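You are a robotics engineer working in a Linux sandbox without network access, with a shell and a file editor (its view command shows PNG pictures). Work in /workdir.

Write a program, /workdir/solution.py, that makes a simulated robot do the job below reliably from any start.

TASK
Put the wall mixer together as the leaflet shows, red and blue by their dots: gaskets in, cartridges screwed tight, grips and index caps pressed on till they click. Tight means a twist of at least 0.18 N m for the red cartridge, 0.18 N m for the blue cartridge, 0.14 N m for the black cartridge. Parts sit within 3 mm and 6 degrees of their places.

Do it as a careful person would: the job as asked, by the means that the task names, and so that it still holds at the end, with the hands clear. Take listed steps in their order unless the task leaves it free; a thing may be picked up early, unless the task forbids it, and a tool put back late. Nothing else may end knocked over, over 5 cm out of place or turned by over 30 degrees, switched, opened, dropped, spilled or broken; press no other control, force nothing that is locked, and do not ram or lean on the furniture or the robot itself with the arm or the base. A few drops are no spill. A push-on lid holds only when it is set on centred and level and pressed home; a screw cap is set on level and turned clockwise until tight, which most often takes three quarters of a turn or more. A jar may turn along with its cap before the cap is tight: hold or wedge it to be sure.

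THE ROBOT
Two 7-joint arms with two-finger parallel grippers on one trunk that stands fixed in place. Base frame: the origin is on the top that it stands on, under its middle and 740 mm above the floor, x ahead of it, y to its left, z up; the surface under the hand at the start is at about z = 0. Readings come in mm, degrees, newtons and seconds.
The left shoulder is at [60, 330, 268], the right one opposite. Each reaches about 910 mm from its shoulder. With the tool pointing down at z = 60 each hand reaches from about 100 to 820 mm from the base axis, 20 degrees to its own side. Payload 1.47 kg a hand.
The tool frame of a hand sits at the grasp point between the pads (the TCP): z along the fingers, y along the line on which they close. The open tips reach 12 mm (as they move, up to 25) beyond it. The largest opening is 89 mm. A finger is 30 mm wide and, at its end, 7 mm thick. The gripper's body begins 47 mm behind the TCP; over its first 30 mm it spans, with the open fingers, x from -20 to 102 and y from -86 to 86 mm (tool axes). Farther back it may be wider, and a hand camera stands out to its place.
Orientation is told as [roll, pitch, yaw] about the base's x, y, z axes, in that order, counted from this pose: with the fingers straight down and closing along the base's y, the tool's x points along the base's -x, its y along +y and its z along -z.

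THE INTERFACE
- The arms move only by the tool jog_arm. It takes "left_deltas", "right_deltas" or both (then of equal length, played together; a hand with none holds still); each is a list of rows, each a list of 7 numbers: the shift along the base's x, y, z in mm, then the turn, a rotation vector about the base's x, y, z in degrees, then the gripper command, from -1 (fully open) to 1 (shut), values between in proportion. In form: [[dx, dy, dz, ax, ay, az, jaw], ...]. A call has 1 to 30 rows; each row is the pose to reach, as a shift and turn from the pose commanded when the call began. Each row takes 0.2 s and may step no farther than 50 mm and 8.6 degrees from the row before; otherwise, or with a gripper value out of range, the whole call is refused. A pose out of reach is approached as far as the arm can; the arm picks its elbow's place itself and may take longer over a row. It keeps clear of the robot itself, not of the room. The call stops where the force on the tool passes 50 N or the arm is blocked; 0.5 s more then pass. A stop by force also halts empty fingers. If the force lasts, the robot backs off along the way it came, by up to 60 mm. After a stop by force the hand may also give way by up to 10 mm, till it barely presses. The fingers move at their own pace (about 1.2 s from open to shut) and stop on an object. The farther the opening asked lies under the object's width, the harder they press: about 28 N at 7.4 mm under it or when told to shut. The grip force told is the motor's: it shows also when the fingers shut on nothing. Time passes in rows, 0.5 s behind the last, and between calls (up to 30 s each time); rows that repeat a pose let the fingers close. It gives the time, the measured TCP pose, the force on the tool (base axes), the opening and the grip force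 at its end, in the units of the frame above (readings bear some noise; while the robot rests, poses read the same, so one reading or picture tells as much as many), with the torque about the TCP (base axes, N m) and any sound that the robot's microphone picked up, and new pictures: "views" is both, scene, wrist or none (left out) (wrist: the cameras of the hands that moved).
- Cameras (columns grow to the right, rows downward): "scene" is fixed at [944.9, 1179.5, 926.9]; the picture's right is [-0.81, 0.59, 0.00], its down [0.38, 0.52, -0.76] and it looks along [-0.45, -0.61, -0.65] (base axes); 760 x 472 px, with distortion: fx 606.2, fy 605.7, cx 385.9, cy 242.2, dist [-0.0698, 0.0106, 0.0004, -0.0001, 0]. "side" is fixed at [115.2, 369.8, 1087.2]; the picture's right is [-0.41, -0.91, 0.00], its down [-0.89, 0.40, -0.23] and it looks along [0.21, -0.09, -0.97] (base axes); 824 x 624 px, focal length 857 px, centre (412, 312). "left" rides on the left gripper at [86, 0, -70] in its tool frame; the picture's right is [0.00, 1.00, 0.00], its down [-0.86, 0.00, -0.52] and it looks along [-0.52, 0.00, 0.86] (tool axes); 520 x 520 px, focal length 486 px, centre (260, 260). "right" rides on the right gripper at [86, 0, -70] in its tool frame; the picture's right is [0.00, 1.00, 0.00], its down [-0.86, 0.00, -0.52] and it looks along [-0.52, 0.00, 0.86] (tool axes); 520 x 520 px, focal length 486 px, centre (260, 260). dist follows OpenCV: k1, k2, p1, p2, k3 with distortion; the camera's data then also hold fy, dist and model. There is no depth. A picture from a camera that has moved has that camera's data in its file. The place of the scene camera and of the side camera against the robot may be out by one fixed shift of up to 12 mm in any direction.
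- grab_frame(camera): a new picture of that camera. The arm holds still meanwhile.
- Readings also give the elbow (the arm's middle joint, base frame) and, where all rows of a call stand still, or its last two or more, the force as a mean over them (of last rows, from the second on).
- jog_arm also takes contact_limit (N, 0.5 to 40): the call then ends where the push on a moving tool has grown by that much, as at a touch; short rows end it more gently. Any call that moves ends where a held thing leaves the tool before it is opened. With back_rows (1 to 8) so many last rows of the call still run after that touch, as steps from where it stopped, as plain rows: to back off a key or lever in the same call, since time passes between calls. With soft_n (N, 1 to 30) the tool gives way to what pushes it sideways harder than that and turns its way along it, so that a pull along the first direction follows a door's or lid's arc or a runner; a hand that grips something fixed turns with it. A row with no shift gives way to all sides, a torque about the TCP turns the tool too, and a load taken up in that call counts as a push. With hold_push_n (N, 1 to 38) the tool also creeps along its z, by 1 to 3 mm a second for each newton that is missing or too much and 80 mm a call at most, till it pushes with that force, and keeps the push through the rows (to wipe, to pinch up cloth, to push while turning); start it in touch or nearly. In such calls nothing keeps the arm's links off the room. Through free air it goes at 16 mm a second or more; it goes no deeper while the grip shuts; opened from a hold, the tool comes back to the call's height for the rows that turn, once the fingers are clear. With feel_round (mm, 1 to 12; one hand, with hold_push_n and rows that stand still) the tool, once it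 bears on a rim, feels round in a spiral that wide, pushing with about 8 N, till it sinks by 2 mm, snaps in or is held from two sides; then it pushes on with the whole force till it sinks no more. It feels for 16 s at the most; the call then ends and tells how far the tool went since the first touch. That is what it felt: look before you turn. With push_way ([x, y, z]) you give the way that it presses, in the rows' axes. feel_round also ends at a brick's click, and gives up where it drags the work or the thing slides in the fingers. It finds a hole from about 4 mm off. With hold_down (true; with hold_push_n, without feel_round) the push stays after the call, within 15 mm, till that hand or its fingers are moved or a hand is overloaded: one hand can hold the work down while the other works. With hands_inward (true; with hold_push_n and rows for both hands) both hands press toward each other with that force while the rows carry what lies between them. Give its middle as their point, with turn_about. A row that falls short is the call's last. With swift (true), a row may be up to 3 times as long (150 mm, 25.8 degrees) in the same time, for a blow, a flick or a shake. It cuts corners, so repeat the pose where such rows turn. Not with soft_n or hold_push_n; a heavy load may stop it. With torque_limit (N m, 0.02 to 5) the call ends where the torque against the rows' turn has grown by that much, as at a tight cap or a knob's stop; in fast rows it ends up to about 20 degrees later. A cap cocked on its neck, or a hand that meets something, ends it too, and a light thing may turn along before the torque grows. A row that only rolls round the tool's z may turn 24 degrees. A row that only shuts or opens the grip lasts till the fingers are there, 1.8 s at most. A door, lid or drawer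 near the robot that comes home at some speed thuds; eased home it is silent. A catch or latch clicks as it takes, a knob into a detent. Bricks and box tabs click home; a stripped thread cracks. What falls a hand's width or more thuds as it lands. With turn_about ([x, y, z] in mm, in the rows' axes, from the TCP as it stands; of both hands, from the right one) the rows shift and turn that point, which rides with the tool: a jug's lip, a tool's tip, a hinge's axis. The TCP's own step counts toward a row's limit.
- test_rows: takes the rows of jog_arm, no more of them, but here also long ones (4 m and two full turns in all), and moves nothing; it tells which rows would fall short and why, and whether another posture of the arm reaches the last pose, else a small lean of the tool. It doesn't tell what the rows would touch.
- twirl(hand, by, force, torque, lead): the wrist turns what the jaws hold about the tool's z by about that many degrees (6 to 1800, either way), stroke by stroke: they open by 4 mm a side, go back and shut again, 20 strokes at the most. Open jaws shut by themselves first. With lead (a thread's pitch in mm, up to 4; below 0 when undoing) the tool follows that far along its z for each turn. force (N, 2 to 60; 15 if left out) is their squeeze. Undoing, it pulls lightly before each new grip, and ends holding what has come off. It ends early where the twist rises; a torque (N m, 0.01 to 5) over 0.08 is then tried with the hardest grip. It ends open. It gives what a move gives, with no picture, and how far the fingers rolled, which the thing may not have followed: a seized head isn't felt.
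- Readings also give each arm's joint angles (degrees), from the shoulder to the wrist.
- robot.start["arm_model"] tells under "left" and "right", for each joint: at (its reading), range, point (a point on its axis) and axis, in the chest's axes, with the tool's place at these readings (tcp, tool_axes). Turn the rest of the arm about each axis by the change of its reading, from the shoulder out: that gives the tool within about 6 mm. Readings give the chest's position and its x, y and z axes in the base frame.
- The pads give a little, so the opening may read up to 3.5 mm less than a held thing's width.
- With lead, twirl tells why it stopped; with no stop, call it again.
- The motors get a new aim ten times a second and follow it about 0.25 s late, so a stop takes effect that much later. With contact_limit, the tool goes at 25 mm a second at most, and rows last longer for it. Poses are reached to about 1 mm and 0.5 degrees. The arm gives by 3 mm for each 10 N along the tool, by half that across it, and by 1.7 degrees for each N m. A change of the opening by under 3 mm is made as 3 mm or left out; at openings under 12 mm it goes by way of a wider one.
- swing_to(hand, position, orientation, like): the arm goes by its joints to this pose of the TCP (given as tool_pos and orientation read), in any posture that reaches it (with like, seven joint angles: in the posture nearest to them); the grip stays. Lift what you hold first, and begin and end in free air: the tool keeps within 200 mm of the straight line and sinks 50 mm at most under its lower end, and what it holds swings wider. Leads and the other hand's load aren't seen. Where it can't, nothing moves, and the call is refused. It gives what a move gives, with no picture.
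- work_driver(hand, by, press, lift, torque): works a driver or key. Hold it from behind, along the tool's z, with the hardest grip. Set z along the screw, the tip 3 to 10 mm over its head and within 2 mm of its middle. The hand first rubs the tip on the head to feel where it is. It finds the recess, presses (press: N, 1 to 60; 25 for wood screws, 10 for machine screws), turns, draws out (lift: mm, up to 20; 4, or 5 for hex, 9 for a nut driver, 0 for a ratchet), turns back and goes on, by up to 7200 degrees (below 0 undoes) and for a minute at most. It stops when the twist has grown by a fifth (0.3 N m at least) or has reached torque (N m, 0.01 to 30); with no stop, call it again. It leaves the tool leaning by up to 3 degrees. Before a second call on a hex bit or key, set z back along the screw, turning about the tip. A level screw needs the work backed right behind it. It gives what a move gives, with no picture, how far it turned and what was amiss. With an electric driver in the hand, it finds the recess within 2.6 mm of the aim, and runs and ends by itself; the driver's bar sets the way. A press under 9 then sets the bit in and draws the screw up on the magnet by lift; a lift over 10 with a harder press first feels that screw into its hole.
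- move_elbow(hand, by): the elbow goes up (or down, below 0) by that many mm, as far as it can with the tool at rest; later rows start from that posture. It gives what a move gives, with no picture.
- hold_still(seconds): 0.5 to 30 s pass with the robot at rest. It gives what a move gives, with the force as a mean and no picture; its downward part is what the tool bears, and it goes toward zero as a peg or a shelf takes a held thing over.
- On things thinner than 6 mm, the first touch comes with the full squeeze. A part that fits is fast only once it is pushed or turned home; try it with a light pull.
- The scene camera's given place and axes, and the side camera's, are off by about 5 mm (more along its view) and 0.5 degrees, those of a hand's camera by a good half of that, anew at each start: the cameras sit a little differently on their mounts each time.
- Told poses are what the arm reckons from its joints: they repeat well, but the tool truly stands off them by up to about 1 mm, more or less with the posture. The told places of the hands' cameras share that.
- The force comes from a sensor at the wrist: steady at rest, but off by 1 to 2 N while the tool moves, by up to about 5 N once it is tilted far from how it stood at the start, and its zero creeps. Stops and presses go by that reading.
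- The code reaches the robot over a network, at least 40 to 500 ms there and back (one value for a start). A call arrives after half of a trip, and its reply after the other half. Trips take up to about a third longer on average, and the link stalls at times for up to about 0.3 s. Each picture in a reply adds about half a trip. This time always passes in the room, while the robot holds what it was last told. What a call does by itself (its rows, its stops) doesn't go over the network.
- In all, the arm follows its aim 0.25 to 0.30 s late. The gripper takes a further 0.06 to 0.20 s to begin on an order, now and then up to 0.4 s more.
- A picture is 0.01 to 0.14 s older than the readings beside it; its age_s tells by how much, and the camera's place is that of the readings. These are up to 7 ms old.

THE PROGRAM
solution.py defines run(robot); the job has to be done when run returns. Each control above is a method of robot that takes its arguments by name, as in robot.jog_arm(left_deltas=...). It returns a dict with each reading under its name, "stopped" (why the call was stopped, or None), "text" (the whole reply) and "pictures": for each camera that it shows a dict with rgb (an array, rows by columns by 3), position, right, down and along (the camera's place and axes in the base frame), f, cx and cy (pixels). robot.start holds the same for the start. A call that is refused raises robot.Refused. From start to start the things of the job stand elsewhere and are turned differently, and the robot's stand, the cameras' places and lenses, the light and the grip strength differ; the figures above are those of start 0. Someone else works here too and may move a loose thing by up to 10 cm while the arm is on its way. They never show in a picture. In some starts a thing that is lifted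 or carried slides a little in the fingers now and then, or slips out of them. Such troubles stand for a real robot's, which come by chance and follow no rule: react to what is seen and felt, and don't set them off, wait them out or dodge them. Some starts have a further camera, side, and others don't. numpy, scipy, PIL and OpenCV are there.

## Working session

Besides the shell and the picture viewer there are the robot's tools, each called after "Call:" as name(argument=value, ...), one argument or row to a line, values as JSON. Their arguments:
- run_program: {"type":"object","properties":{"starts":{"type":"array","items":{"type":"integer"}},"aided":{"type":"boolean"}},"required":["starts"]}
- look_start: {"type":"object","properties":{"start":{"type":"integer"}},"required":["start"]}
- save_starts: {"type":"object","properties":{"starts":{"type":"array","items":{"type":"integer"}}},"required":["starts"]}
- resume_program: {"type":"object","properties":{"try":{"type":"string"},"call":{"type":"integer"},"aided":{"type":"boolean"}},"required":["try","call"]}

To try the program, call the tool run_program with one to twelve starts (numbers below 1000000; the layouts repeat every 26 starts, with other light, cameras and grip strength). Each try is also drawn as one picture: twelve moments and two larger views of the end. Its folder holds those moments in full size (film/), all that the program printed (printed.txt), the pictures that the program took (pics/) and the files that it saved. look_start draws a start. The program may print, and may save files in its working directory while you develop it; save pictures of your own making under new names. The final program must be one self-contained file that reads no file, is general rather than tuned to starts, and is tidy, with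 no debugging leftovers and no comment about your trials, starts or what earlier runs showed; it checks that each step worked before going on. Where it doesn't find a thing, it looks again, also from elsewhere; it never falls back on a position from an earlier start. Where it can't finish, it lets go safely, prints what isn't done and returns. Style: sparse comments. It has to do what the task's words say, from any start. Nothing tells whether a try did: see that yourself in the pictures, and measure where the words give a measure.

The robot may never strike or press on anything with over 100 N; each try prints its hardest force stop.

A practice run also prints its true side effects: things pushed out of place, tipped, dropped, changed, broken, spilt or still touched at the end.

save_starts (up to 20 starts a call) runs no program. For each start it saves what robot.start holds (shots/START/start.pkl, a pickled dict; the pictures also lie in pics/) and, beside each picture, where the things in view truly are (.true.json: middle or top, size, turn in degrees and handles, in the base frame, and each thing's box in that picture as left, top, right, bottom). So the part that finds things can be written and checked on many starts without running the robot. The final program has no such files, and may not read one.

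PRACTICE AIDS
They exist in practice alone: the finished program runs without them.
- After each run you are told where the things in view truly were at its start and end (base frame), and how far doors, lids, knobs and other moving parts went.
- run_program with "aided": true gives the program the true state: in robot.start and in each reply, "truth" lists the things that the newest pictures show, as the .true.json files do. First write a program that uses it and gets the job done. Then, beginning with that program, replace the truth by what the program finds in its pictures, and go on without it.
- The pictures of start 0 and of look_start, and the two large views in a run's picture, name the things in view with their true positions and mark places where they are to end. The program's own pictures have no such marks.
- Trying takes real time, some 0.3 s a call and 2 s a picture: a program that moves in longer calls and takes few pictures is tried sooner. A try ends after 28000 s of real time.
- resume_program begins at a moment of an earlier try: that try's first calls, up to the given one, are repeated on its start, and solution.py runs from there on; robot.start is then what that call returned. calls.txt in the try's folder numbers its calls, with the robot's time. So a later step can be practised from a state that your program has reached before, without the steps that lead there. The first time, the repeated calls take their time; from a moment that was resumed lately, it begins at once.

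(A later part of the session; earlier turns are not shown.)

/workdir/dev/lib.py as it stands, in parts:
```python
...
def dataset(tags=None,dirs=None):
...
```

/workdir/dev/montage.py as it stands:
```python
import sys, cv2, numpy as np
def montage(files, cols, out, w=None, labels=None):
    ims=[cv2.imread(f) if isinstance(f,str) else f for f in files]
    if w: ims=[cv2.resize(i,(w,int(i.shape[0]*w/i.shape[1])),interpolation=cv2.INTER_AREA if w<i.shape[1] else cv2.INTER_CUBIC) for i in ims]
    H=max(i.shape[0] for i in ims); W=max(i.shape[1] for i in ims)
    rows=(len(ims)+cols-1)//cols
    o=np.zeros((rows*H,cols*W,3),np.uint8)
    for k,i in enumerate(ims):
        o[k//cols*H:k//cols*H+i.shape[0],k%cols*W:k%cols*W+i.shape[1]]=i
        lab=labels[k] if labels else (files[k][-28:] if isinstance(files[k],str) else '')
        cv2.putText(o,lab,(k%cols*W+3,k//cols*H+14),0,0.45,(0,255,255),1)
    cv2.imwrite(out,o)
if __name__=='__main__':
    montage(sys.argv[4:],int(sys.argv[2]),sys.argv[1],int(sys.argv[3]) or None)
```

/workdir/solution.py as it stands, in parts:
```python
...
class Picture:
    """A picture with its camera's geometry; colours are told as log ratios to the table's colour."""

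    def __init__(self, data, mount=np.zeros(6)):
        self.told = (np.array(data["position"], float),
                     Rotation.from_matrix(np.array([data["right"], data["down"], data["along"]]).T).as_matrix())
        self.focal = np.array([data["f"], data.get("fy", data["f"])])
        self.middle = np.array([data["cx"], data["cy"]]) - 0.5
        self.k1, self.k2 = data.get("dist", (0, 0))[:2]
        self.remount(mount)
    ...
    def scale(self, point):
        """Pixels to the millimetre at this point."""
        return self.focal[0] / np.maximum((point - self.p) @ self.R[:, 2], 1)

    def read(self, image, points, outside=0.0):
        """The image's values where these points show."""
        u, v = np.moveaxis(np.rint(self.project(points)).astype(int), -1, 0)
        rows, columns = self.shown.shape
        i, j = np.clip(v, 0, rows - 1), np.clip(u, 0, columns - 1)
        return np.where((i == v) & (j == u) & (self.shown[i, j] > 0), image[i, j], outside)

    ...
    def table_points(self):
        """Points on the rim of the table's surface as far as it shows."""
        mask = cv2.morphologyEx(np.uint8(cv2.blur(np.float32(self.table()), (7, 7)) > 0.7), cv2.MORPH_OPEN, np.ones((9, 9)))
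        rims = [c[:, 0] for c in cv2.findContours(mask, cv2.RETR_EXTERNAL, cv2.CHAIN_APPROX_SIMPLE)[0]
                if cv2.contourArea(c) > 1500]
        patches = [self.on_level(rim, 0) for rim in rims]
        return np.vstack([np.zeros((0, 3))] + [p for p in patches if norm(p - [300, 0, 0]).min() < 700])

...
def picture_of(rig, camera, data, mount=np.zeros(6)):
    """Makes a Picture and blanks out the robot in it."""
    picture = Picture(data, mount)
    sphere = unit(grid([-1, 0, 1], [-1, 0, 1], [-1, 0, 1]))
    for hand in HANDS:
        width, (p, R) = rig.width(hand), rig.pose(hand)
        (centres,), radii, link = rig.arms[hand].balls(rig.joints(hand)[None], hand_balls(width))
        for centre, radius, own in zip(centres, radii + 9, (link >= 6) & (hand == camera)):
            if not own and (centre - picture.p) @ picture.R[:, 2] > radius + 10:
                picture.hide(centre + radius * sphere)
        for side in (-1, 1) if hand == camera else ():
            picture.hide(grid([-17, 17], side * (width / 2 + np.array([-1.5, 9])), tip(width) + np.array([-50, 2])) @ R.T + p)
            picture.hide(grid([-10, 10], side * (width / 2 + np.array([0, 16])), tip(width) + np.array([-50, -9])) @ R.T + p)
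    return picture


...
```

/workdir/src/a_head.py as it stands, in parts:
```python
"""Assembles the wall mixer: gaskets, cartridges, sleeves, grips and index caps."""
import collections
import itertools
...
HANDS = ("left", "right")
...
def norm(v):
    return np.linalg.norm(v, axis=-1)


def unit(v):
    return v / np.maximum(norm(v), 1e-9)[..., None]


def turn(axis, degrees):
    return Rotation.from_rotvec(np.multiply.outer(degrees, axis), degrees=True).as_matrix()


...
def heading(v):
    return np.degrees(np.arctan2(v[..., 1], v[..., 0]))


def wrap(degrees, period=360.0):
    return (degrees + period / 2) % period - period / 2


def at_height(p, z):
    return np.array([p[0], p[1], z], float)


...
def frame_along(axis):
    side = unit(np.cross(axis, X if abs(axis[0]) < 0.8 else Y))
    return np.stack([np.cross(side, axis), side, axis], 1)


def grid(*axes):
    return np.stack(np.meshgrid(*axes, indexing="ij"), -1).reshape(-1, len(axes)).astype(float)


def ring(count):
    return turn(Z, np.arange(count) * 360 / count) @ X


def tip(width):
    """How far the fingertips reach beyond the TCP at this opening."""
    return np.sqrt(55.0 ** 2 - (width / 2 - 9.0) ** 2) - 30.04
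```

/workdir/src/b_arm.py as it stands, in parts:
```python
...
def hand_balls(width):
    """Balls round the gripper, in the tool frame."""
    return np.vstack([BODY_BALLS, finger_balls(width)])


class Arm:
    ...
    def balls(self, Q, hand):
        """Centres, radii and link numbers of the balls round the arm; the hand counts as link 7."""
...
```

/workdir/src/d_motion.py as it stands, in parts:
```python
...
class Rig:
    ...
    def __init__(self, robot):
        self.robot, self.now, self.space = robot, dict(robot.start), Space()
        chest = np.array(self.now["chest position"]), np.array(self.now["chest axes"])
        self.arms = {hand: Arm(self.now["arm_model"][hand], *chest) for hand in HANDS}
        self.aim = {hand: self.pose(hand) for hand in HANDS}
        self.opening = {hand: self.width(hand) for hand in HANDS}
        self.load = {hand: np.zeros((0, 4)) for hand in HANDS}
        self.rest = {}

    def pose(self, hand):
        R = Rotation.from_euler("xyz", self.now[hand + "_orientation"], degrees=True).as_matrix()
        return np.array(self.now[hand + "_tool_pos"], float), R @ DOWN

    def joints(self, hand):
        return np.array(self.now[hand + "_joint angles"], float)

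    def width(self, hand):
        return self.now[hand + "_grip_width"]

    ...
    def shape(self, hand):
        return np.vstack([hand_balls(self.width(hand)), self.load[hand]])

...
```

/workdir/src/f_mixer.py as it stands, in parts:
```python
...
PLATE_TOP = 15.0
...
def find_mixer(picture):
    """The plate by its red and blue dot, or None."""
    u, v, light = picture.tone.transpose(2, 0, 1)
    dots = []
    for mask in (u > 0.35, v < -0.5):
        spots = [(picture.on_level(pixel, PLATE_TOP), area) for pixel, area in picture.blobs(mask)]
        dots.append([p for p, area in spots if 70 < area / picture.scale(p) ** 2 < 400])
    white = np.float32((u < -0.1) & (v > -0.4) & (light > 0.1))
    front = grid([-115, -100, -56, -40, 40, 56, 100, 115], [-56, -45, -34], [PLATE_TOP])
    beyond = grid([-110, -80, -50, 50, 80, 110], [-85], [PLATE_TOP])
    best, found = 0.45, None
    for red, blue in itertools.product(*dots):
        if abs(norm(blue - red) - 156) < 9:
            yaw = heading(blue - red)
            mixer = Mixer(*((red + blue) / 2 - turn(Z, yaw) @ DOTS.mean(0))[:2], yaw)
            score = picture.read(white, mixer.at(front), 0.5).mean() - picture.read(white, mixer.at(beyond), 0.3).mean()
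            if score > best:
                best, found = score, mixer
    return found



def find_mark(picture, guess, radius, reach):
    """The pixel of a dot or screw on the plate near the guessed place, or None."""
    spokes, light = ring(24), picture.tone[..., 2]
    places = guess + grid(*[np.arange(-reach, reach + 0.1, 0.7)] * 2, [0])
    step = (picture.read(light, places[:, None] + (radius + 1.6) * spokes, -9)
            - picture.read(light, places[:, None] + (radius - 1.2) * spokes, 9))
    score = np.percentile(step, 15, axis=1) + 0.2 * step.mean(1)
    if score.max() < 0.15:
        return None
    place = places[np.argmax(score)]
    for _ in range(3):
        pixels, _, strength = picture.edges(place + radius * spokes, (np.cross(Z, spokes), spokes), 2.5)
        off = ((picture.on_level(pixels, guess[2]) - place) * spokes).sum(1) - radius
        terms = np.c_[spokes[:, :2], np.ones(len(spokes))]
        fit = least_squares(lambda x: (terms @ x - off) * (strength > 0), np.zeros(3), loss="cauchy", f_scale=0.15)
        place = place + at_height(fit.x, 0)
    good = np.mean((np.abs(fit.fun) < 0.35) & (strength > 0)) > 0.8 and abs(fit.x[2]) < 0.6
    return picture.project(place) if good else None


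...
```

View /workdir/tmp/m.png

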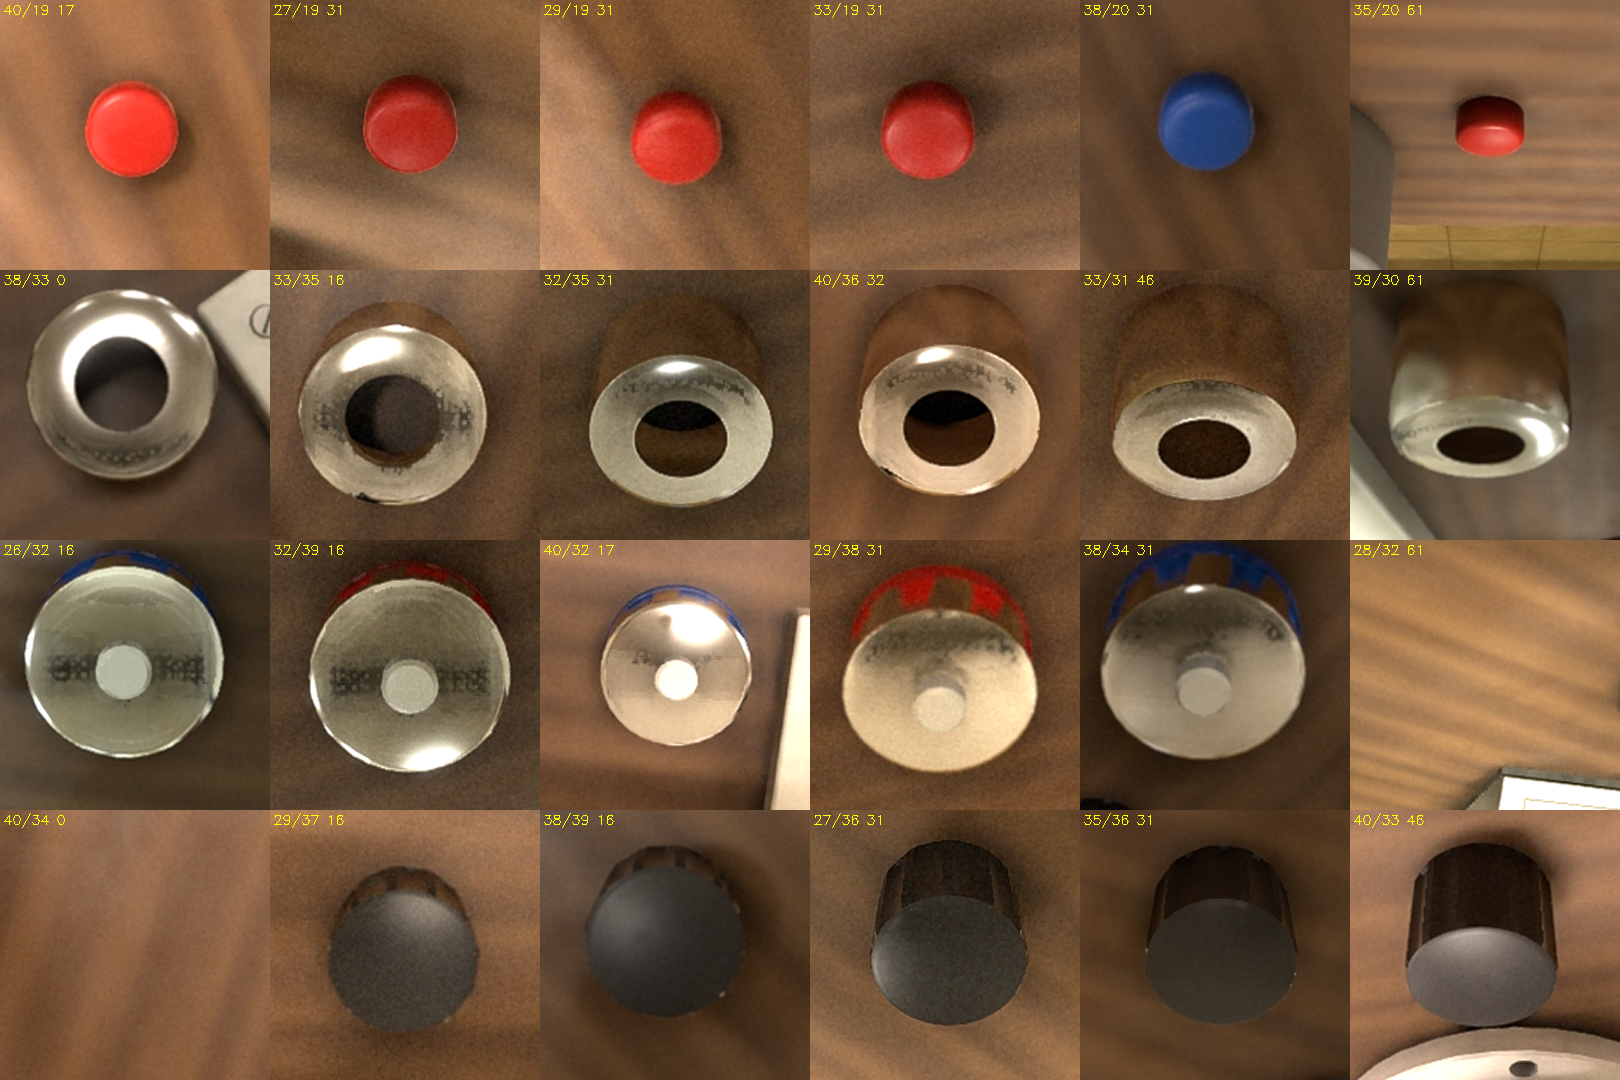

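```bash
cd /workdir && cat > src/e_picture.py <<'EOF'


# Pictures

PLAIN, RED, BLUE, BRASS, FIBRE, BRIGHT, BLACK, DARK, WOOD = range(9)


def ramp(values, low, high):
    return np.clip((values - low) / (high - low), 0, 1)


def classify(tone):
    """How well each pixel fits each kind of surface."""
    u, v, light = tone.transpose(2, 0, 1)
    red = ramp(u - 0.3 * v, 0.36, 0.56)
    blue = ramp(v, -0.34, -0.52)
    brass = ramp(v - 0.8 * u, 0.22, 0.4)
    fibre = ramp(u - 0.5 * v, 0.13, 0.22) * ramp(u, 0.7, 0.5)
    grey = ramp(u, -0.07, -0.14) * (1 - blue)
    plain = 1 - np.max([red, blue, brass, fibre, grey], 0)
    return np.dstack([plain, red, blue, brass, fibre, grey * ramp(light, -0.3, 0.1), grey * ramp(light, 0.4, 0),
                      ramp(light, -0.1, -0.5), ramp(v - 1.3 * u, 0.03, 0.1) * ramp(light, -0.1, 0.15) * plain])


class Picture:
    """A picture with its camera's geometry; colours are told as log ratios to the table's colour."""

    def __init__(self, data, mount=np.zeros(6)):
        self.told = (np.array(data["position"], float),
                     Rotation.from_matrix(np.array([data["right"], data["down"], data["along"]]).T).as_matrix())
        self.focal = np.array([data["f"], data.get("fy", data["f"])])
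        self.middle = np.array([data["cx"], data["cy"]]) - 0.5
        self.k1, self.k2 = data.get("dist", (0, 0))[:2]
        self.remount(mount)
        self.rgb = cv2.GaussianBlur(np.asarray(data["rgb"], np.float32), (0, 0), 0.8)
        self.shown = np.ones(self.rgb.shape[:2], np.uint8)
        r, g, b = np.log(self.rgb + 4).transpose(2, 0, 1)
        tone = np.dstack([r - g, g - b, (r + g + b) / 3])
        sample, brown = tone[::4, ::4].reshape(-1, 3), np.array([0.28, 0.34, 4.3])
        for span in (0.15, 0.1, 0.08, 0.06, 0.06):
            near = (np.abs(sample - brown) < [span, 1.3 * span, 0.6]).all(1)
            if near.sum() > 200:
                brown = np.median(sample[near], 0)
        self.brown, self.tone = brown, tone - brown.astype(np.float32)
        self.classes = classify(self.tone)

    def remount(self, mount):
        p, R = self.told
        self.p, self.R = p + R @ mount[:3], R @ Rotation.from_rotvec(mount[3:], degrees=True).as_matrix()
        return self

    def stretch(self, n):
        r2 = np.minimum((n * n).sum(-1, keepdims=True), 2)
        return 1 + self.k1 * r2 + self.k2 * r2 * r2

    def project(self, points):
        q = (points - self.p) @ self.R
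        n = q[..., :2] / np.maximum(q[..., 2:], 1)
        return n * self.stretch(n) * self.focal + self.middle

    def rays(self, pixels):
        n = bent = (pixels - self.middle) / self.focal
        for _ in range(4):
            n = bent / self.stretch(n)
        return unit(np.concatenate([n, np.ones(n.shape[:-1] + (1,))], -1) @ self.R.T)

    def on_level(self, pixels, z):
        rays = self.rays(pixels)
        return self.p + rays * (z - self.p[2]) / np.minimum(rays[..., 2:], -1e-3)

    def scale(self, point):
        """Pixels to the millimetre at this point."""
        return self.focal[0] / np.maximum((point - self.p) @ self.R[:, 2], 1)

    def read(self, image, points, outside=0.0):
        """The image's values where these points show."""
        u, v = np.moveaxis(np.rint(self.project(points)).astype(int), -1, 0)
        rows, columns = self.shown.shape
        i, j = np.clip(v, 0, rows - 1), np.clip(u, 0, columns - 1)
        shows = (i == v) & (j == u) & (self.shown[i, j] > 0)
        return np.where(shows[..., None] if image.ndim == 3 else shows, image[i, j], outside)

    def edges(self, points, tangents, reach, sides=None):
        """Seeks edges across an outline, between the surfaces at its two sides; gives pixels, normals and merits."""
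        pixels = self.project(points)
        normals = unit(self.project(points + 0.2 * tangents) - pixels) @ [[0, 1], [-1, 0]]
        steps, each = np.arange(-int(2 * reach) - 4, int(2 * reach) + 5) / 2, np.arange(len(points))
        line = np.float32(pixels[:, None] + steps[:, None] * normals[:, None])
        rgb = cv2.remap(self.rgb, line, None, cv2.INTER_LINEAR, borderMode=cv2.BORDER_REPLICATE)
        slope = norm(rgb[:, 5:-1] - rgb[:, 1:-5])
        before, here, after = slope[:, :-2], slope[:, 1:-1], slope[:, 2:]
        merit = np.sqrt(here / (norm(rgb[:, 4:-4]) + 25)) * (here >= before) * (here >= after)
        shown = cv2.remap(self.shown, line, None, cv2.INTER_NEAREST)
        merit *= shown[:, 8:] * shown[:, :-8] * self.read(self.shown, points)[:, None]
        if sides is not None:
            u, v = np.clip(np.rint(line).astype(int), 0, np.array(self.shown.shape[::-1]) - 1).transpose(2, 0, 1)
            leaning = self.classes[v, u, sides[1][:, None]] - self.classes[v, u, sides[0][:, None]]
            merit *= np.clip(leaning[:, 8:] - leaning[:, :-8], 0.05, 1)
        best = each, np.argmax(merit * (1 - 0.4 * (steps[4:-4] / reach) ** 2), 1)
        shifts = steps[4:-4] + 0.25 * np.clip((before - after) / np.minimum(before - 2 * here + after, -1e-6), -1, 1)
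        return pixels + shifts[best][:, None] * normals, normals, merit[best]

    def hide(self, corners):
        cv2.fillConvexPoly(self.shown, cv2.convexHull(np.int32(self.project(corners))), 0)

    def without(self, solids):
        """This picture with the solids blanked out."""
        picture = copy.copy(self)
        picture.shown = self.shown.copy()
        for centre, R, half, radius, _ in solids:
            corners = (grid(*np.outer(half + 1, [-1, 1]))[:, None] + radius * ring(12)).reshape(-1, 3) @ R.T + centre
            if ((corners - self.p) @ self.R[:, 2]).min() > 5:
                picture.hide(corners)
        return picture

    def table(self):
        u, v, light = cv2.GaussianBlur(self.tone, (0, 0), 1.2).transpose(2, 0, 1)
        return (np.abs(u) < 0.09) & (np.abs(v - 1.3 * u) < 0.09) & (np.abs(light + 0.15) < 0.6) & (self.shown > 0)

    def table_points(self):
        """Points on the rim of the table's surface as far as it shows."""
        mask = cv2.morphologyEx(np.uint8(cv2.blur(np.float32(self.table()), (7, 7)) > 0.7), cv2.MORPH_OPEN, np.ones((9, 9)))
        rims = [c[:, 0] for c in cv2.findContours(mask, cv2.RETR_EXTERNAL, cv2.CHAIN_APPROX_SIMPLE)[0]
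                if cv2.contourArea(c) > 1500]
        patches = [self.on_level(rim, 0) for rim in rims]
        return np.vstack([np.zeros((0, 3))] + [p for p in patches if norm(p - [300, 0, 0]).min() < 700])

    def spots(self, surface, diameter, z, least=0.15):
        """Places at height z where a patch of this surface stands out, the clearest first."""
        size = max(3, int(diameter * self.scale(self.on_level(self.middle, z)))) // 2 * 2 + 1
        share = self.classes[..., surface] * self.shown
        contrast = cv2.blur(share, (size, size)) - cv2.blur(share, (2 * size + 1, 2 * size + 1))
        contrast = cv2.GaussianBlur(contrast, (0, 0), size / 6)
        rows, columns = np.nonzero((contrast == maximum_filter(contrast, size)) & (contrast > least))
        return self.on_level(np.c_[columns, rows][np.argsort(-contrast[rows, columns])[:10]], z)


def picture_of(rig, camera, data, mount=np.zeros(6)):
    """Makes a Picture and blanks out the robot in it."""
    picture = Picture(data, mount)
    sphere = unit(grid([-1, 0, 1], [-1, 0, 1], [-1, 0, 1]))
    for hand in HANDS:
        width, (p, R) = rig.width(hand), rig.pose(hand)
        (centres,), radii, link = rig.arms[hand].balls(rig.joints(hand)[None], hand_balls(width))
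        for centre, radius, own in zip(centres, radii + 9, (link >= 6) & (hand == camera)):
            if not own and (centre - picture.p) @ picture.R[:, 2] > radius + 10:
                picture.hide(centre + radius * sphere)
        for side in (-1, 1) if hand == camera else ():
            picture.hide(grid([-17, 17], side * (width / 2 + np.array([-1.5, 9])), tip(width) + np.array([-50, 2])) @ R.T + p)
            picture.hide(grid([-10, 10], side * (width / 2 + np.array([0, 16])), tip(width) + np.array([-50, -9])) @ R.T + p)
    return picture
EOF
sed -i 's/^import collections$/import collections\nimport copy/' src/a_head.py
cat > src/f2_parts.py <<'EOF'


# Parts

CHROME, GLOSS, PAINT = (BRIGHT, PLAIN), (BLACK, DARK), None
# Outlines from the foot up: height, radius and the surface that leads there. A surface that mirrors
# looks different where it shows the ceiling and where it shows the table.
OUTLINES = {
    "gasket": [(0, 12.5, FIBRE), (0, 15.8, FIBRE), (4, 15.8, FIBRE), (4, 12.5, FIBRE), (0, 12.5, FIBRE)],
    "cartridge": [(0, 0, BRASS), (0, 9, BRASS), (15, 9, BRASS), (15, 15, BRASS), (17, 15, BRASS), (17, 14, BRASS),
                  (28, 14, BRASS), (28, 8.8, BRASS), (41, 8.8, PAINT), (41, 3.9, PAINT), (52, 3.9, BRASS), (52, 0, BRASS)],
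    "sleeve": [(0, 0, DARK), (0, 18, DARK), (0, 20.4, CHROME), (29, 19.6, CHROME), (31, 9.8, CHROME), (31, 0, DARK)],
    "grip": [(0, 0, DARK), (0, 4, DARK), (0, 22.5, PAINT), (6, 22.5, PAINT), (22, 21.9, CHROME), (24, 6.1, CHROME),
             (30, 6.1, BRIGHT), (30, 0, BRIGHT)],
    "diverter grip": [(0, 0, GLOSS), (0, 17, GLOSS), (26.5, 16.5, GLOSS), (28, 0, GLOSS)],
    "cap": [(0, 0, PAINT), (0, 10.5, PAINT), (8, 10.5, PAINT), (10, 9, PAINT), (10.5, 0, PAINT)],
}
PAINTS = {"red": RED, "blue": BLUE, "black": BLACK, "": PLAIN}
Sighting = collections.namedtuple("Sighting", "score centre axis")


class Part:
    """A round part: its look, and where its centre and axis are thought to be."""

    def __init__(self, form, colour=""):
        self.form, self.colour, self.name = form, colour, f"{colour} {form}".strip()
        heights, self.radii = np.array([row[:2] for row in OUTLINES[form]], float).T
        self.length, self.radius = heights.max(), self.radii.max()
        self.heights = heights - self.length / 2 + 0.01 * np.arange(len(heights))
        self.surfaces = np.array([np.broadcast_to(PAINTS[colour] if row[2] is PAINT else row[2], 2)
                                  for row in OUTLINES[form][1:]])
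        self.centre, self.axis = None, Z

    def depth_below(self, axis):
        """How far the part reaches below its centre."""
        return np.max(self.radii * norm(axis[:2]) - self.heights * axis[2])

    def cast(self, centre, axis, eye, targets):
        """The surfaces that the eye sees along its rays through the targets, and how far behind these they lie."""
        frame, h, r = frame_along(axis), self.heights[:, None], self.radii[:, None]
        o, d = (targets - centre) @ frame, unit(targets - eye) @ frame
        rise = np.diff(h, axis=0)
        slope = np.diff(r, axis=0) / rise
        ro, rd = r[:-1] + slope * (o[:, 2] - h[:-1]), slope * d[:, 2]
        a, b, c = [(i[:, :2] * j[:, :2]).sum(1) - k for i, j, k in ((d, d, rd * rd), (o, d, ro * rd), (o, o, ro * ro))]
        with np.errstate(invalid="ignore", divide="ignore"):
            t = (np.multiply.outer([-1, 1], np.sqrt(b * b - a * c)) - b) / a
            t = np.where(np.abs((o[:, 2] + t * d[:, 2] - h[:-1]) / rise - 0.5) <= 0.5, t, 999).min(0)
        piece, depth = t.argmin(0), t.min(0)
        normal = unit(np.c_[unit((o + depth[:, None] * d)[:, :2]), -slope[piece]])
        downward = (d - 2 * normal * (d * normal).sum(1, keepdims=True)) @ frame[2] < 0.1
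        return np.where(depth < 999, self.surfaces[piece, 1 * downward], PLAIN), depth

    def outline(self, centre, axis, eye):
        """Points on the edges that the eye sees, with their tangents and the surfaces at their two sides."""
        spokes, side = ring(48) @ frame_along(axis).T, unit(np.cross(axis, centre - eye))
        points = [centre + h * axis + r * spokes[::1 if r > 9.5 else 2] for h, r in zip(self.heights, self.radii) if r]
        tangents = [np.cross(axis, rim - centre) for rim in points]
        for i in np.flatnonzero(np.diff(self.heights) > 5):
            h = np.arange(self.heights[i] + 1.5, self.heights[i + 1] - 1, 1.5)[:, None]
            r = np.interp(h, self.heights[i:i + 2], self.radii[i:i + 2])
            points += [centre + h * axis + r * side, centre + h * axis - r * side]
            tangents.append(np.tile(axis, (2 * len(h), 1)))
        points, tangents = np.vstack(points), unit(np.vstack(tangents))
        across = np.cross(unit(points - eye), tangents)
        (first, a), (second, b) = [self.cast(centre, axis, eye, points + s * unit(across)) for s in (-0.15, 0.15)]
        keep = (first != second) & (np.minimum(a, b) > -3) & (norm(across) > 0.3)
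        return points[keep], tangents[keep], (first[keep], second[keep])

    def match(self, picture, guess, axes, reach, level=None):
        """The best Sighting near the guess with one of these axes, resting on the level if one is given."""
        view = frame_along(unit(guess - picture.p))
        half = int(np.hypot(self.heights, self.radii).max()) + 6

        def plane(n):
            return guess + grid(*[np.arange(-n, n + 1)] * 2, [0]).reshape(2 * n + 1, -1, 3) @ view.T

        shown = np.float32(picture.read(picture.shown, plane(half + reach)))
        classes = np.float32(picture.read(picture.classes, plane(half + reach)))
        best = Sighting(0.0, guess, axes[0])
        for axis in axes:
            labels = self.cast(guess, axis, picture.p, plane(half).reshape(-1, 3))[0].reshape(2 * half + 1, -1)
            away = cv2.distanceTransform(np.uint8(labels == PLAIN), cv2.DIST_L2, 3)
            score = 1.0
            for label in np.unique(labels):
                mask = np.float32(labels == label if label != PLAIN else (away > 1) & (away < 5))
                fits, seen = [cv2.matchTemplate(image, mask, cv2.TM_CCORR) for image in (classes[..., label], shown)]
                share = fits / np.maximum(seen, mask.sum() * (0.3 if label == PLAIN else 0.6))
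                score = score * np.clip(share, 0.01, 1) ** min(1, mask.sum() / 150)
            i, j = np.unravel_index(np.argmax(score), score.shape)
            if score[i, j] > best.score:
                centre = guess + view @ [i - reach, j - reach, 0]
                if level is not None:
                    centre = picture.on_level(picture.project(centre), level + self.depth_below(axis))
                best = Sighting(float(score[i, j]), centre, axis)
        return best

    def fit(self, pictures, pose_of, spread):
        """Fits the edges of the part, posed by pose_of(x); the score is the share of them that is found."""
        x = np.zeros(len(spread))
        for reach in (3, 2, 1.2, 1.2):
            centre, axis = pose_of(x)
            found = []
            for picture in pictures:
                points, tangents, sides = self.outline(centre, axis, picture.p)
                scale, shown = picture.scale(centre), picture.read(picture.shown, points) > 0
                pixels, normals, merit = picture.edges(points, tangents, max(1.5, reach * scale), sides)
                found.append((picture, points[shown] - centre, pixels[shown], normals[shown] / scale, merit[shown]))
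            weight = ramp(np.concatenate([f[4] for f in found]), 0.03, 0.2)

            def misses(x):
                moved, leaning = pose_of(x)
                R = Rotation.from_rotvec(np.cross(axis, leaning)).as_matrix()
                return np.concatenate([((picture.project(moved + points @ R.T) - pixels) * normals).sum(1)
                                       for picture, points, pixels, normals, _ in found])

            x = least_squares(lambda x: np.r_[weight * misses(x), 0.3 * x / spread], x, loss="cauchy", f_scale=reach / 4).x
        self.debug = found, misses(x), weight
        return Sighting(float(np.sum((np.abs(misses(x)) < 0.6) & (weight > 0.3)) / max(len(weight), 20)), *pose_of(x))

    def fit_resting(self, pictures, sighting, level):
        """Fits the part as it stands or lies on this level."""
        lying = abs(sighting.axis[2]) < 0.9

        def pose_of(x):
            axis = sighting.axis
            if lying:
                axis = turn(Z, x[2]) @ turn(unit(np.cross(Z, axis)), x[3]) @ axis
            return at_height(sighting.centre[:2] + x[:2], level + self.depth_below(axis)), axis

        return self.fit(pictures, pose_of, np.array([20, 20, 40, 10][:4 if lying else 2]))
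EOF
python3 - <<'EOF'
s=open('/workdir/src/f_mixer.py').read()
s=s.replace("picture.edges(place + radius * spokes, (np.cross(Z, spokes), spokes), 2.5)","picture.edges(place + radius * spokes, np.cross(Z, spokes), 2.5)")
a=s.index('    u, v, light = picture.tone');b=s.index('    front = grid(')
s=s[:a]+'''    dots = [picture.spots(paint, 16, PLATE_TOP) for paint in (RED, BLUE)]
    white = picture.classes[..., BRIGHT]
'''+s[b:]
open('/workdir/src/f_mixer.py','w').write(s)
EOF
git init -q . 2>/dev/null; mv src/f2_parts.py src/f_parts.py
cat >> dev/lib.py <<'EOF'
def part_of(name):
    w=name.split()
    if 'gasket' in name: return Part('gasket')
    if 'sleeve' in name: return Part('sleeve')
    if name.endswith('cartridge'): return Part('cartridge',w[0])
    if 'banded' in name: return Part('grip',w[0])
    if 'diverter' in name: return Part('diverter grip','black')
    if 'cap' in name: return Part('cap',w[0])
def true_pose(t):
    a=turn(Z,t['yaw'])@turn(Y,t['tilt'])@Z
    return np.array(t['centre'],float),a
def overlay(p,part,s,half=90,zoom=3):
    c=np.int32(p.project(s.centre));im=cv2.copyMakeBorder(p.bgr,half,half,half,half,0)
    c=np.clip(c,0,519);im=im[c[1]:c[1]+2*half,c[0]:c[0]+2*half];im=cv2.resize(np.uint8(np.clip(im*1.4,0,255)),None,fx=zoom,fy=zoom,interpolation=cv2.INTER_CUBIC)
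    T=lambda px:tuple(np.int32((px-c+half+.5)*zoom))
    for q in p.project(part.outline(s.centre,s.axis,p.p)[0]): cv2.circle(im,T(q),1,(0,255,0),-1)
    return im
EOF
cat > dev/t_close.py <<'EOF'
from lib import *
LY=turn(Z,np.arange(0,360,15))@turn(Y,100)@Z
res=collections.defaultdict(list);ims=[]
for p in dataset(lambda t:t not in('first','survey','cal') and (len(sys.argv)<2 or sys.argv[1] in t)):
    ts=[t for t in p.truth if t['name']==p.tag and norm(p.project(np.array(t['centre']))-260)<30]
    if not ts: continue
    t=ts[0];c,a=true_pose(t);part=part_of(t['name']);level=t['foot_top_z'][0] if t['tilt']<45 else 0
    t0=time.time();s=part.match(p,c+[4,-3,0],LY if t['tilt']>45 else [Z],10,level);t1=time.time();f=part.fit_resting([p],s,level);t2=time.time()
    e=f.centre-c;w=unit(at_height(c-p.p,0)+1e-6)
    key=part.form+('L' if t['tilt']>45 else '')
    res[key].append([s.score,f.score,e@w,e@np.cross(Z,w),norm((f.centre-s.centre)[:2]),e[2],wrap(heading(f.axis)-heading(a)) if t['tilt']>45 else 0,np.degrees(np.arccos(f.axis[2]))-t['tilt'],e@a,t1-t0,t2-t1])
    ims.append((f.score,key,overlay(p,part,f),p.name+' %.2f %.2f'%(s.score,f.score)))
L=[]
for k,v in res.items():
    v=np.array(v);print(k,len(v));print('  mean',v.mean(0));print('  sd  ',v.std(0));print('  min ',v.min(0));print('  max ',v.max(0))
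    L+=sorted([i for i in ims if i[1]==k],key=lambda i:i[0])[:2 if len(res)>2 else 8]
montage([i[2] for i in L],5,'tmp/m.png',340,[i[3] for i in L])
EOF
./py dev/t_close.py
```

```text
cap 20
  mean [ 0.95  0.99  0.66 -0.35  0.52  0.25  0.    0.    0.25  0.    0.01]
  sd   [0.04 0.02 0.28 0.68 0.29 0.   0.   0.   0.   0.   0.  ]
  min  [ 0.86  0.94  0.19 -2.    0.1   0.25  0.    0.    0.25  0.    0.01]
  max  [1.   1.   1.54 1.08 1.07 0.25 0.   0.   0.25 0.01 0.02]
cartridgeL 50
  mean [ 0.69  0.69 -0.76 -0.34  0.9   0.92  6.56  0.25 -1.15  0.13  0.04]
  sd   [ 0.1   0.07  1.22  1.04  0.56  0.69 55.28  3.08  1.2   0.03  0.01]
  min  [   0.47    0.49   -3.22   -3.21    0.02   -1.87 -179.98  -11.35   -3.36    0.11    0.02]
  max  [  0.87   0.83   2.98   1.93   2.56   2.25 179.32  12.25   2.77   0.24   0.09]
gasket 30
  mean [ 0.9   0.76 -0.22  0.12  0.44  0.    0.    0.    0.    0.    0.02]
  sd   [0.06 0.1  0.61 0.69 0.22 0.   0.   0.   0.   0.   0.  ]
  min  [ 0.78  0.61 -1.56 -2.05  0.12  0.    0.    0.    0.    0.    0.01]
  max  [0.98 0.96 1.64 1.6  1.26 0.   0.   0.   0.   0.01 0.03]
cartridge 10
  mean [ 0.57  0.76 -0.16 -0.1   0.44  0.    0.    0.    0.    0.01  0.02]
  sd   [0.13 0.04 0.35 0.5  0.32 0.   0.   0.   0.   0.   0.  ]
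  min  [ 0.45  0.68 -0.67 -0.88  0.02  0.    0.    0.    0.    0.01  0.02]
  max  [0.85 0.81 0.59 0.76 1.11 0.   0.   0.   0.   0.01 0.02]
sleeve 40
  mean [ 0.73  0.91 -0.1   0.11  0.61 -0.5   0.    0.   -0.5   0.01  0.01]
  sd   [0.15 0.08 0.61 0.46 0.24 0.   0.   0.   0.   0.   0.  ]
  min  [ 0.35  0.63 -1.75 -0.84  0.15 -0.5   0.    0.   -0.5   0.01  0.01]
  max  [ 0.95  1.    1.56  1.69  1.05 -0.5   0.    0.   -0.5   0.02  0.02]
grip 35
  mean [ 0.71  0.82  0.02 -0.22  0.52  0.    0.    0.    0.    0.01  0.02]
  sd   [0.08 0.05 0.58 0.56 0.25 0.   0.   0.   0.   0.   0.  ]
  min  [ 0.5   0.68 -0.95 -1.36  0.08  0.    0.    0.    0.    0.01  0.01]
  max  [0.87 0.89 1.27 1.3  1.03 0.   0.   0.   0.   0.01 0.02]
diverter grip 19
  mean [ 0.9   0.83  0.26 -0.09  0.61  0.    0.    0.    0.    0.01  0.01]
  sd   [0.08 0.09 0.56 0.48 0.24 0.   0.   0.   0.   0.   0.  ]
  min  [ 0.7   0.67 -0.92 -0.72  0.21  0.    0.    0.    0.    0.01  0.01]
  max  [0.99 0.98 1.09 1.01 1.26 0.   0.   0.   0.   0.01 0.02]
```

View /workdir/tmp/m.png

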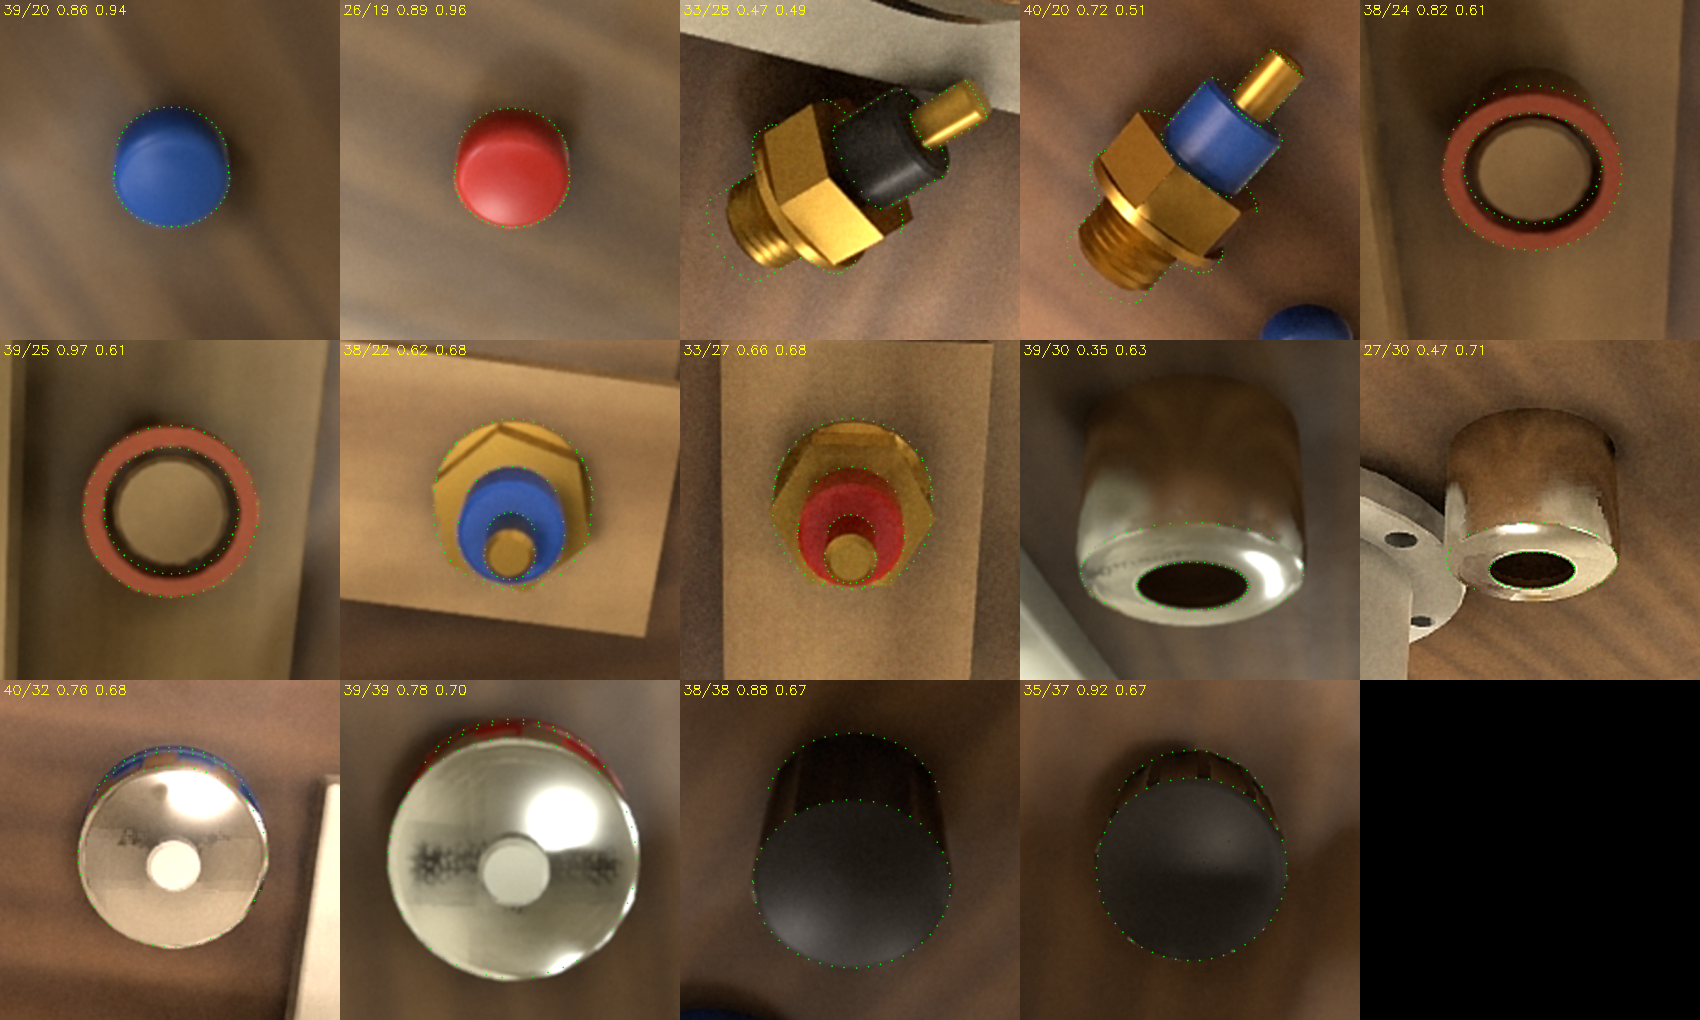

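```bash
cd /workdir && cat > tmp/prof.py <<'EOF'
from lib import *
LY=turn(Z,np.arange(0,360,15))@turn(Y,100)@Z
ims=collections.defaultdict(list);G=collections.defaultdict(list)
for p in dataset(lambda t:t.endswith('cartridge')):
    ts=[t for t in p.truth if t['name']==p.tag]
    G[p.name[:2],p.tag].append((p,ts[0]))
for k,v in G.items():
    t=v[0][1];c,a=true_pose(t);part=part_of(t['name']);P=[x[0] for x in v]
    print(k,t['size'],t['tilt'],t['yaw'],t['centre'][2],t.get('foot_top_z'),end=' ')
    if t['tilt']<45: print();continue
    s=part.match(P[0],c,LY,10,0);f=part.fit_resting(P,s,0)
    f=part.fit(P,lambda x:(f.centre+x[:3],turn(Z,x[3])@turn(unit(np.cross(Z,f.axis)),x[4])@f.axis),np.array([9,9,9,20,20]))
    print('%.2f'%f.score,f.centre-c,'%.1f %.1f'%(heading(f.axis),np.degrees(np.arccos(f.axis[2]))))
    for p in P:
        w=unit(f.centre-p.p);side=unit(np.cross(f.axis,w))
        g=grid(np.arange(-18,18,.1),np.arange(-2,56,.1)).reshape(360,580,2)
        im=cv2.remap(p.bgr,np.float32(p.project(f.centre+g[...,:1]*side+(g[...,1:]-26)*f.axis)),None,cv2.INTER_CUBIC);im=np.uint8(np.clip(im*1.5,0,255))
        for h in range(0,56,5): cv2.line(im,(h*10+20,0),(h*10+20,359 if h%10==0 else 20),(0,255,0),1)
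        for r in(-15,-9,9,15): cv2.line(im,(0,180+r*10),(579,180+r*10),(255,255,0),1)
        ims[k[1]].append((abs(w@f.axis),im,p.name+' %.2f'%(w@f.axis)))
L=sum([sorted(v,key=lambda x:x[0])[:3] for v in ims.values()],[])
montage([i[1] for i in L],3,'tmp/m.png',None,[i[2] for i in L])
EOF
./py tmp/prof.py
```

```text
('26', 'blue cartridge') [30.0, 30.0, 52.0] 100 91.0 13.0 [-6.0, 32.0] 0.68 [-0.37  0.24 -1.56] 91.1 99.2
('26', 'red cartridge') [30.0, 30.0, 52.0] 100 -83.0 13.0 [-6.0, 32.0] 0.69 [ 0.65  1.86 -0.82] -81.9 101.1
('26', 'black cartridge') [30.0, 30.0, 52.0] 0 -105.0 32.0 [6.0, 58.0] 
('27', 'black cartridge') [30.0, 30.0, 52.0] 100 -37.0 13.0 [-6.0, 32.0] 0.68 [-0.75  0.53 -0.72] -36.4 100.1
('27', 'blue cartridge') [30.0, 30.0, 52.0] 100 11.0 13.0 [-6.0, 32.0] 0.74 [-1.06 -0.41 -0.29] 10.5 99.7
('27', 'red cartridge') [30.0, 30.0, 52.0] 92 93.0 15.0 [-5.0, 34.0] 0.70 [ 1.62 -0.38 -0.18] 176.6 91.9
('28', 'blue cartridge') [30.0, 30.0, 52.0] 100 177.0 13.0 [-6.0, 32.0] 0.81 [2.85 1.36 0.62] 177.5 100.2
('28', 'black cartridge') [30.0, 30.0, 52.0] 100 -10.0 13.0 [-6.0, 32.0] 0.69 [-0.2   1.98  0.03] -9.2 99.7
('28', 'red cartridge') [30.0, 30.0, 52.0] 92 -42.0 15.0 [-5.0, 34.0] 0.73 [ 0.41  0.36 -0.65] 39.7 91.7
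('29', 'blue cartridge') [30.0, 30.0, 52.0] 100 54.0 13.0 [-6.0, 32.0] 0.72 [-0.29 -0.72  0.37] 54.2 100.0
('29', 'black cartridge') [30.0, 30.0, 52.0] 0 -88.0 32.0 [6.0, 58.0] 
('29', 'red cartridge') [30.0, 30.0, 52.0] 100 -129.0 13.0 [-6.0, 32.0] 0.66 [1.21 1.08 0.94] -129.3 100.8
('32', 'blue cartridge') [30.0, 30.0, 52.0] 100 149.0 13.0 [-6.0, 32.0] 0.72 [ 0.44 -0.36 -0.19] 149.0 100.2
('32', 'black cartridge') [30.0, 30.0, 52.0] 100 -72.0 13.0 [-6.0, 32.0] 0.62 [-0.91  0.65 -0.5 ] -72.3 100.6
('32', 'red cartridge') [30.0, 30.0, 52.0] 100 -104.0 13.0 [-6.0, 32.0] 0.73 [ 0.47  1.6  -0.53] -103.9 100.0
('33', 'blue cartridge') [30.0, 30.0, 52.0] 100 136.0 13.0 [-6.0, 32.0] 0.75 [ 1.36 -0.17 -0.5 ] 135.4 99.8
('33', 'red cartridge') [30.0, 30.0, 52.0] 0 -122.0 32.0 [6.0, 58.0] 
('33', 'black cartridge') [30.0, 30.0, 52.0] 83 8.0 16.0 [-2.0, 35.0] 0.61 [ 1.19  1.04 -0.31] -171.8 80.3
('35', 'black cartridge') [30.0, 30.0, 52.0] 100 98.0 13.0 [-6.0, 32.0] 0.65 [ 0.03 -1.12 -0.26] 98.5 99.8
('35', 'blue cartridge') [30.0, 30.0, 52.0] 100 -126.0 13.0 [-6.0, 32.0] 0.68 [0.84 0.65 0.45] -126.4 100.0
('35', 'red cartridge') [30.0, 30.0, 52.0] 83 21.0 16.0 [-2.0, 34.0] 0.73 [0.77 0.27 0.01] -158.9 82.8
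('38', 'blue cartridge') [30.0, 30.0, 52.0] 0 -141.0 32.0 [6.0, 58.0] 
('38', 'black cartridge') [30.0, 30.0, 52.0] 0 -124.0 32.0 [6.0, 58.0] 
('38', 'red cartridge') [30.0, 30.0, 52.0] 100 -85.0 13.0 [-6.0, 32.0] 0.71 [-0.74  0.36 -0.25] -85.3 100.0
('39', 'black cartridge') [30.0, 30.0, 52.0] 100 85.0 13.0 [-6.0, 32.0] 0.68 [-0.28 -0.76 -0.24] 85.5 99.8
('39', 'blue cartridge') [30.0, 30.0, 52.0] 100 113.0 13.0 [-6.0, 32.0] 0.73 [ 0.47 -1.25 -0.42] 112.5 100.7
('39', 'red cartridge') [30.0, 30.0, 52.0] 100 37.0 13.0 [-6.0, 32.0] 0.64 [-1.46 -0.31  0.12] 36.6 100.9
('40', 'blue cartridge') [30.0, 30.0, 52.0] 100 -41.0 13.0 [-6.0, 32.0] 0.68 [-1.48  1.88 -1.04] -40.6 100.0
('40', 'black cartridge') [30.0, 30.0, 52.0] 100 -36.0 13.0 [-6.0, 32.0] 0.54 [-1.14  0.2  -1.06] -36.4 100.6
('40', 'red cartridge') [30.0, 30.0, 52.0] 100 163.0 13.0 [-6.0, 32.0] 0.75 [ 0.69 -0.38 -0.73] 162.8 99.8
```

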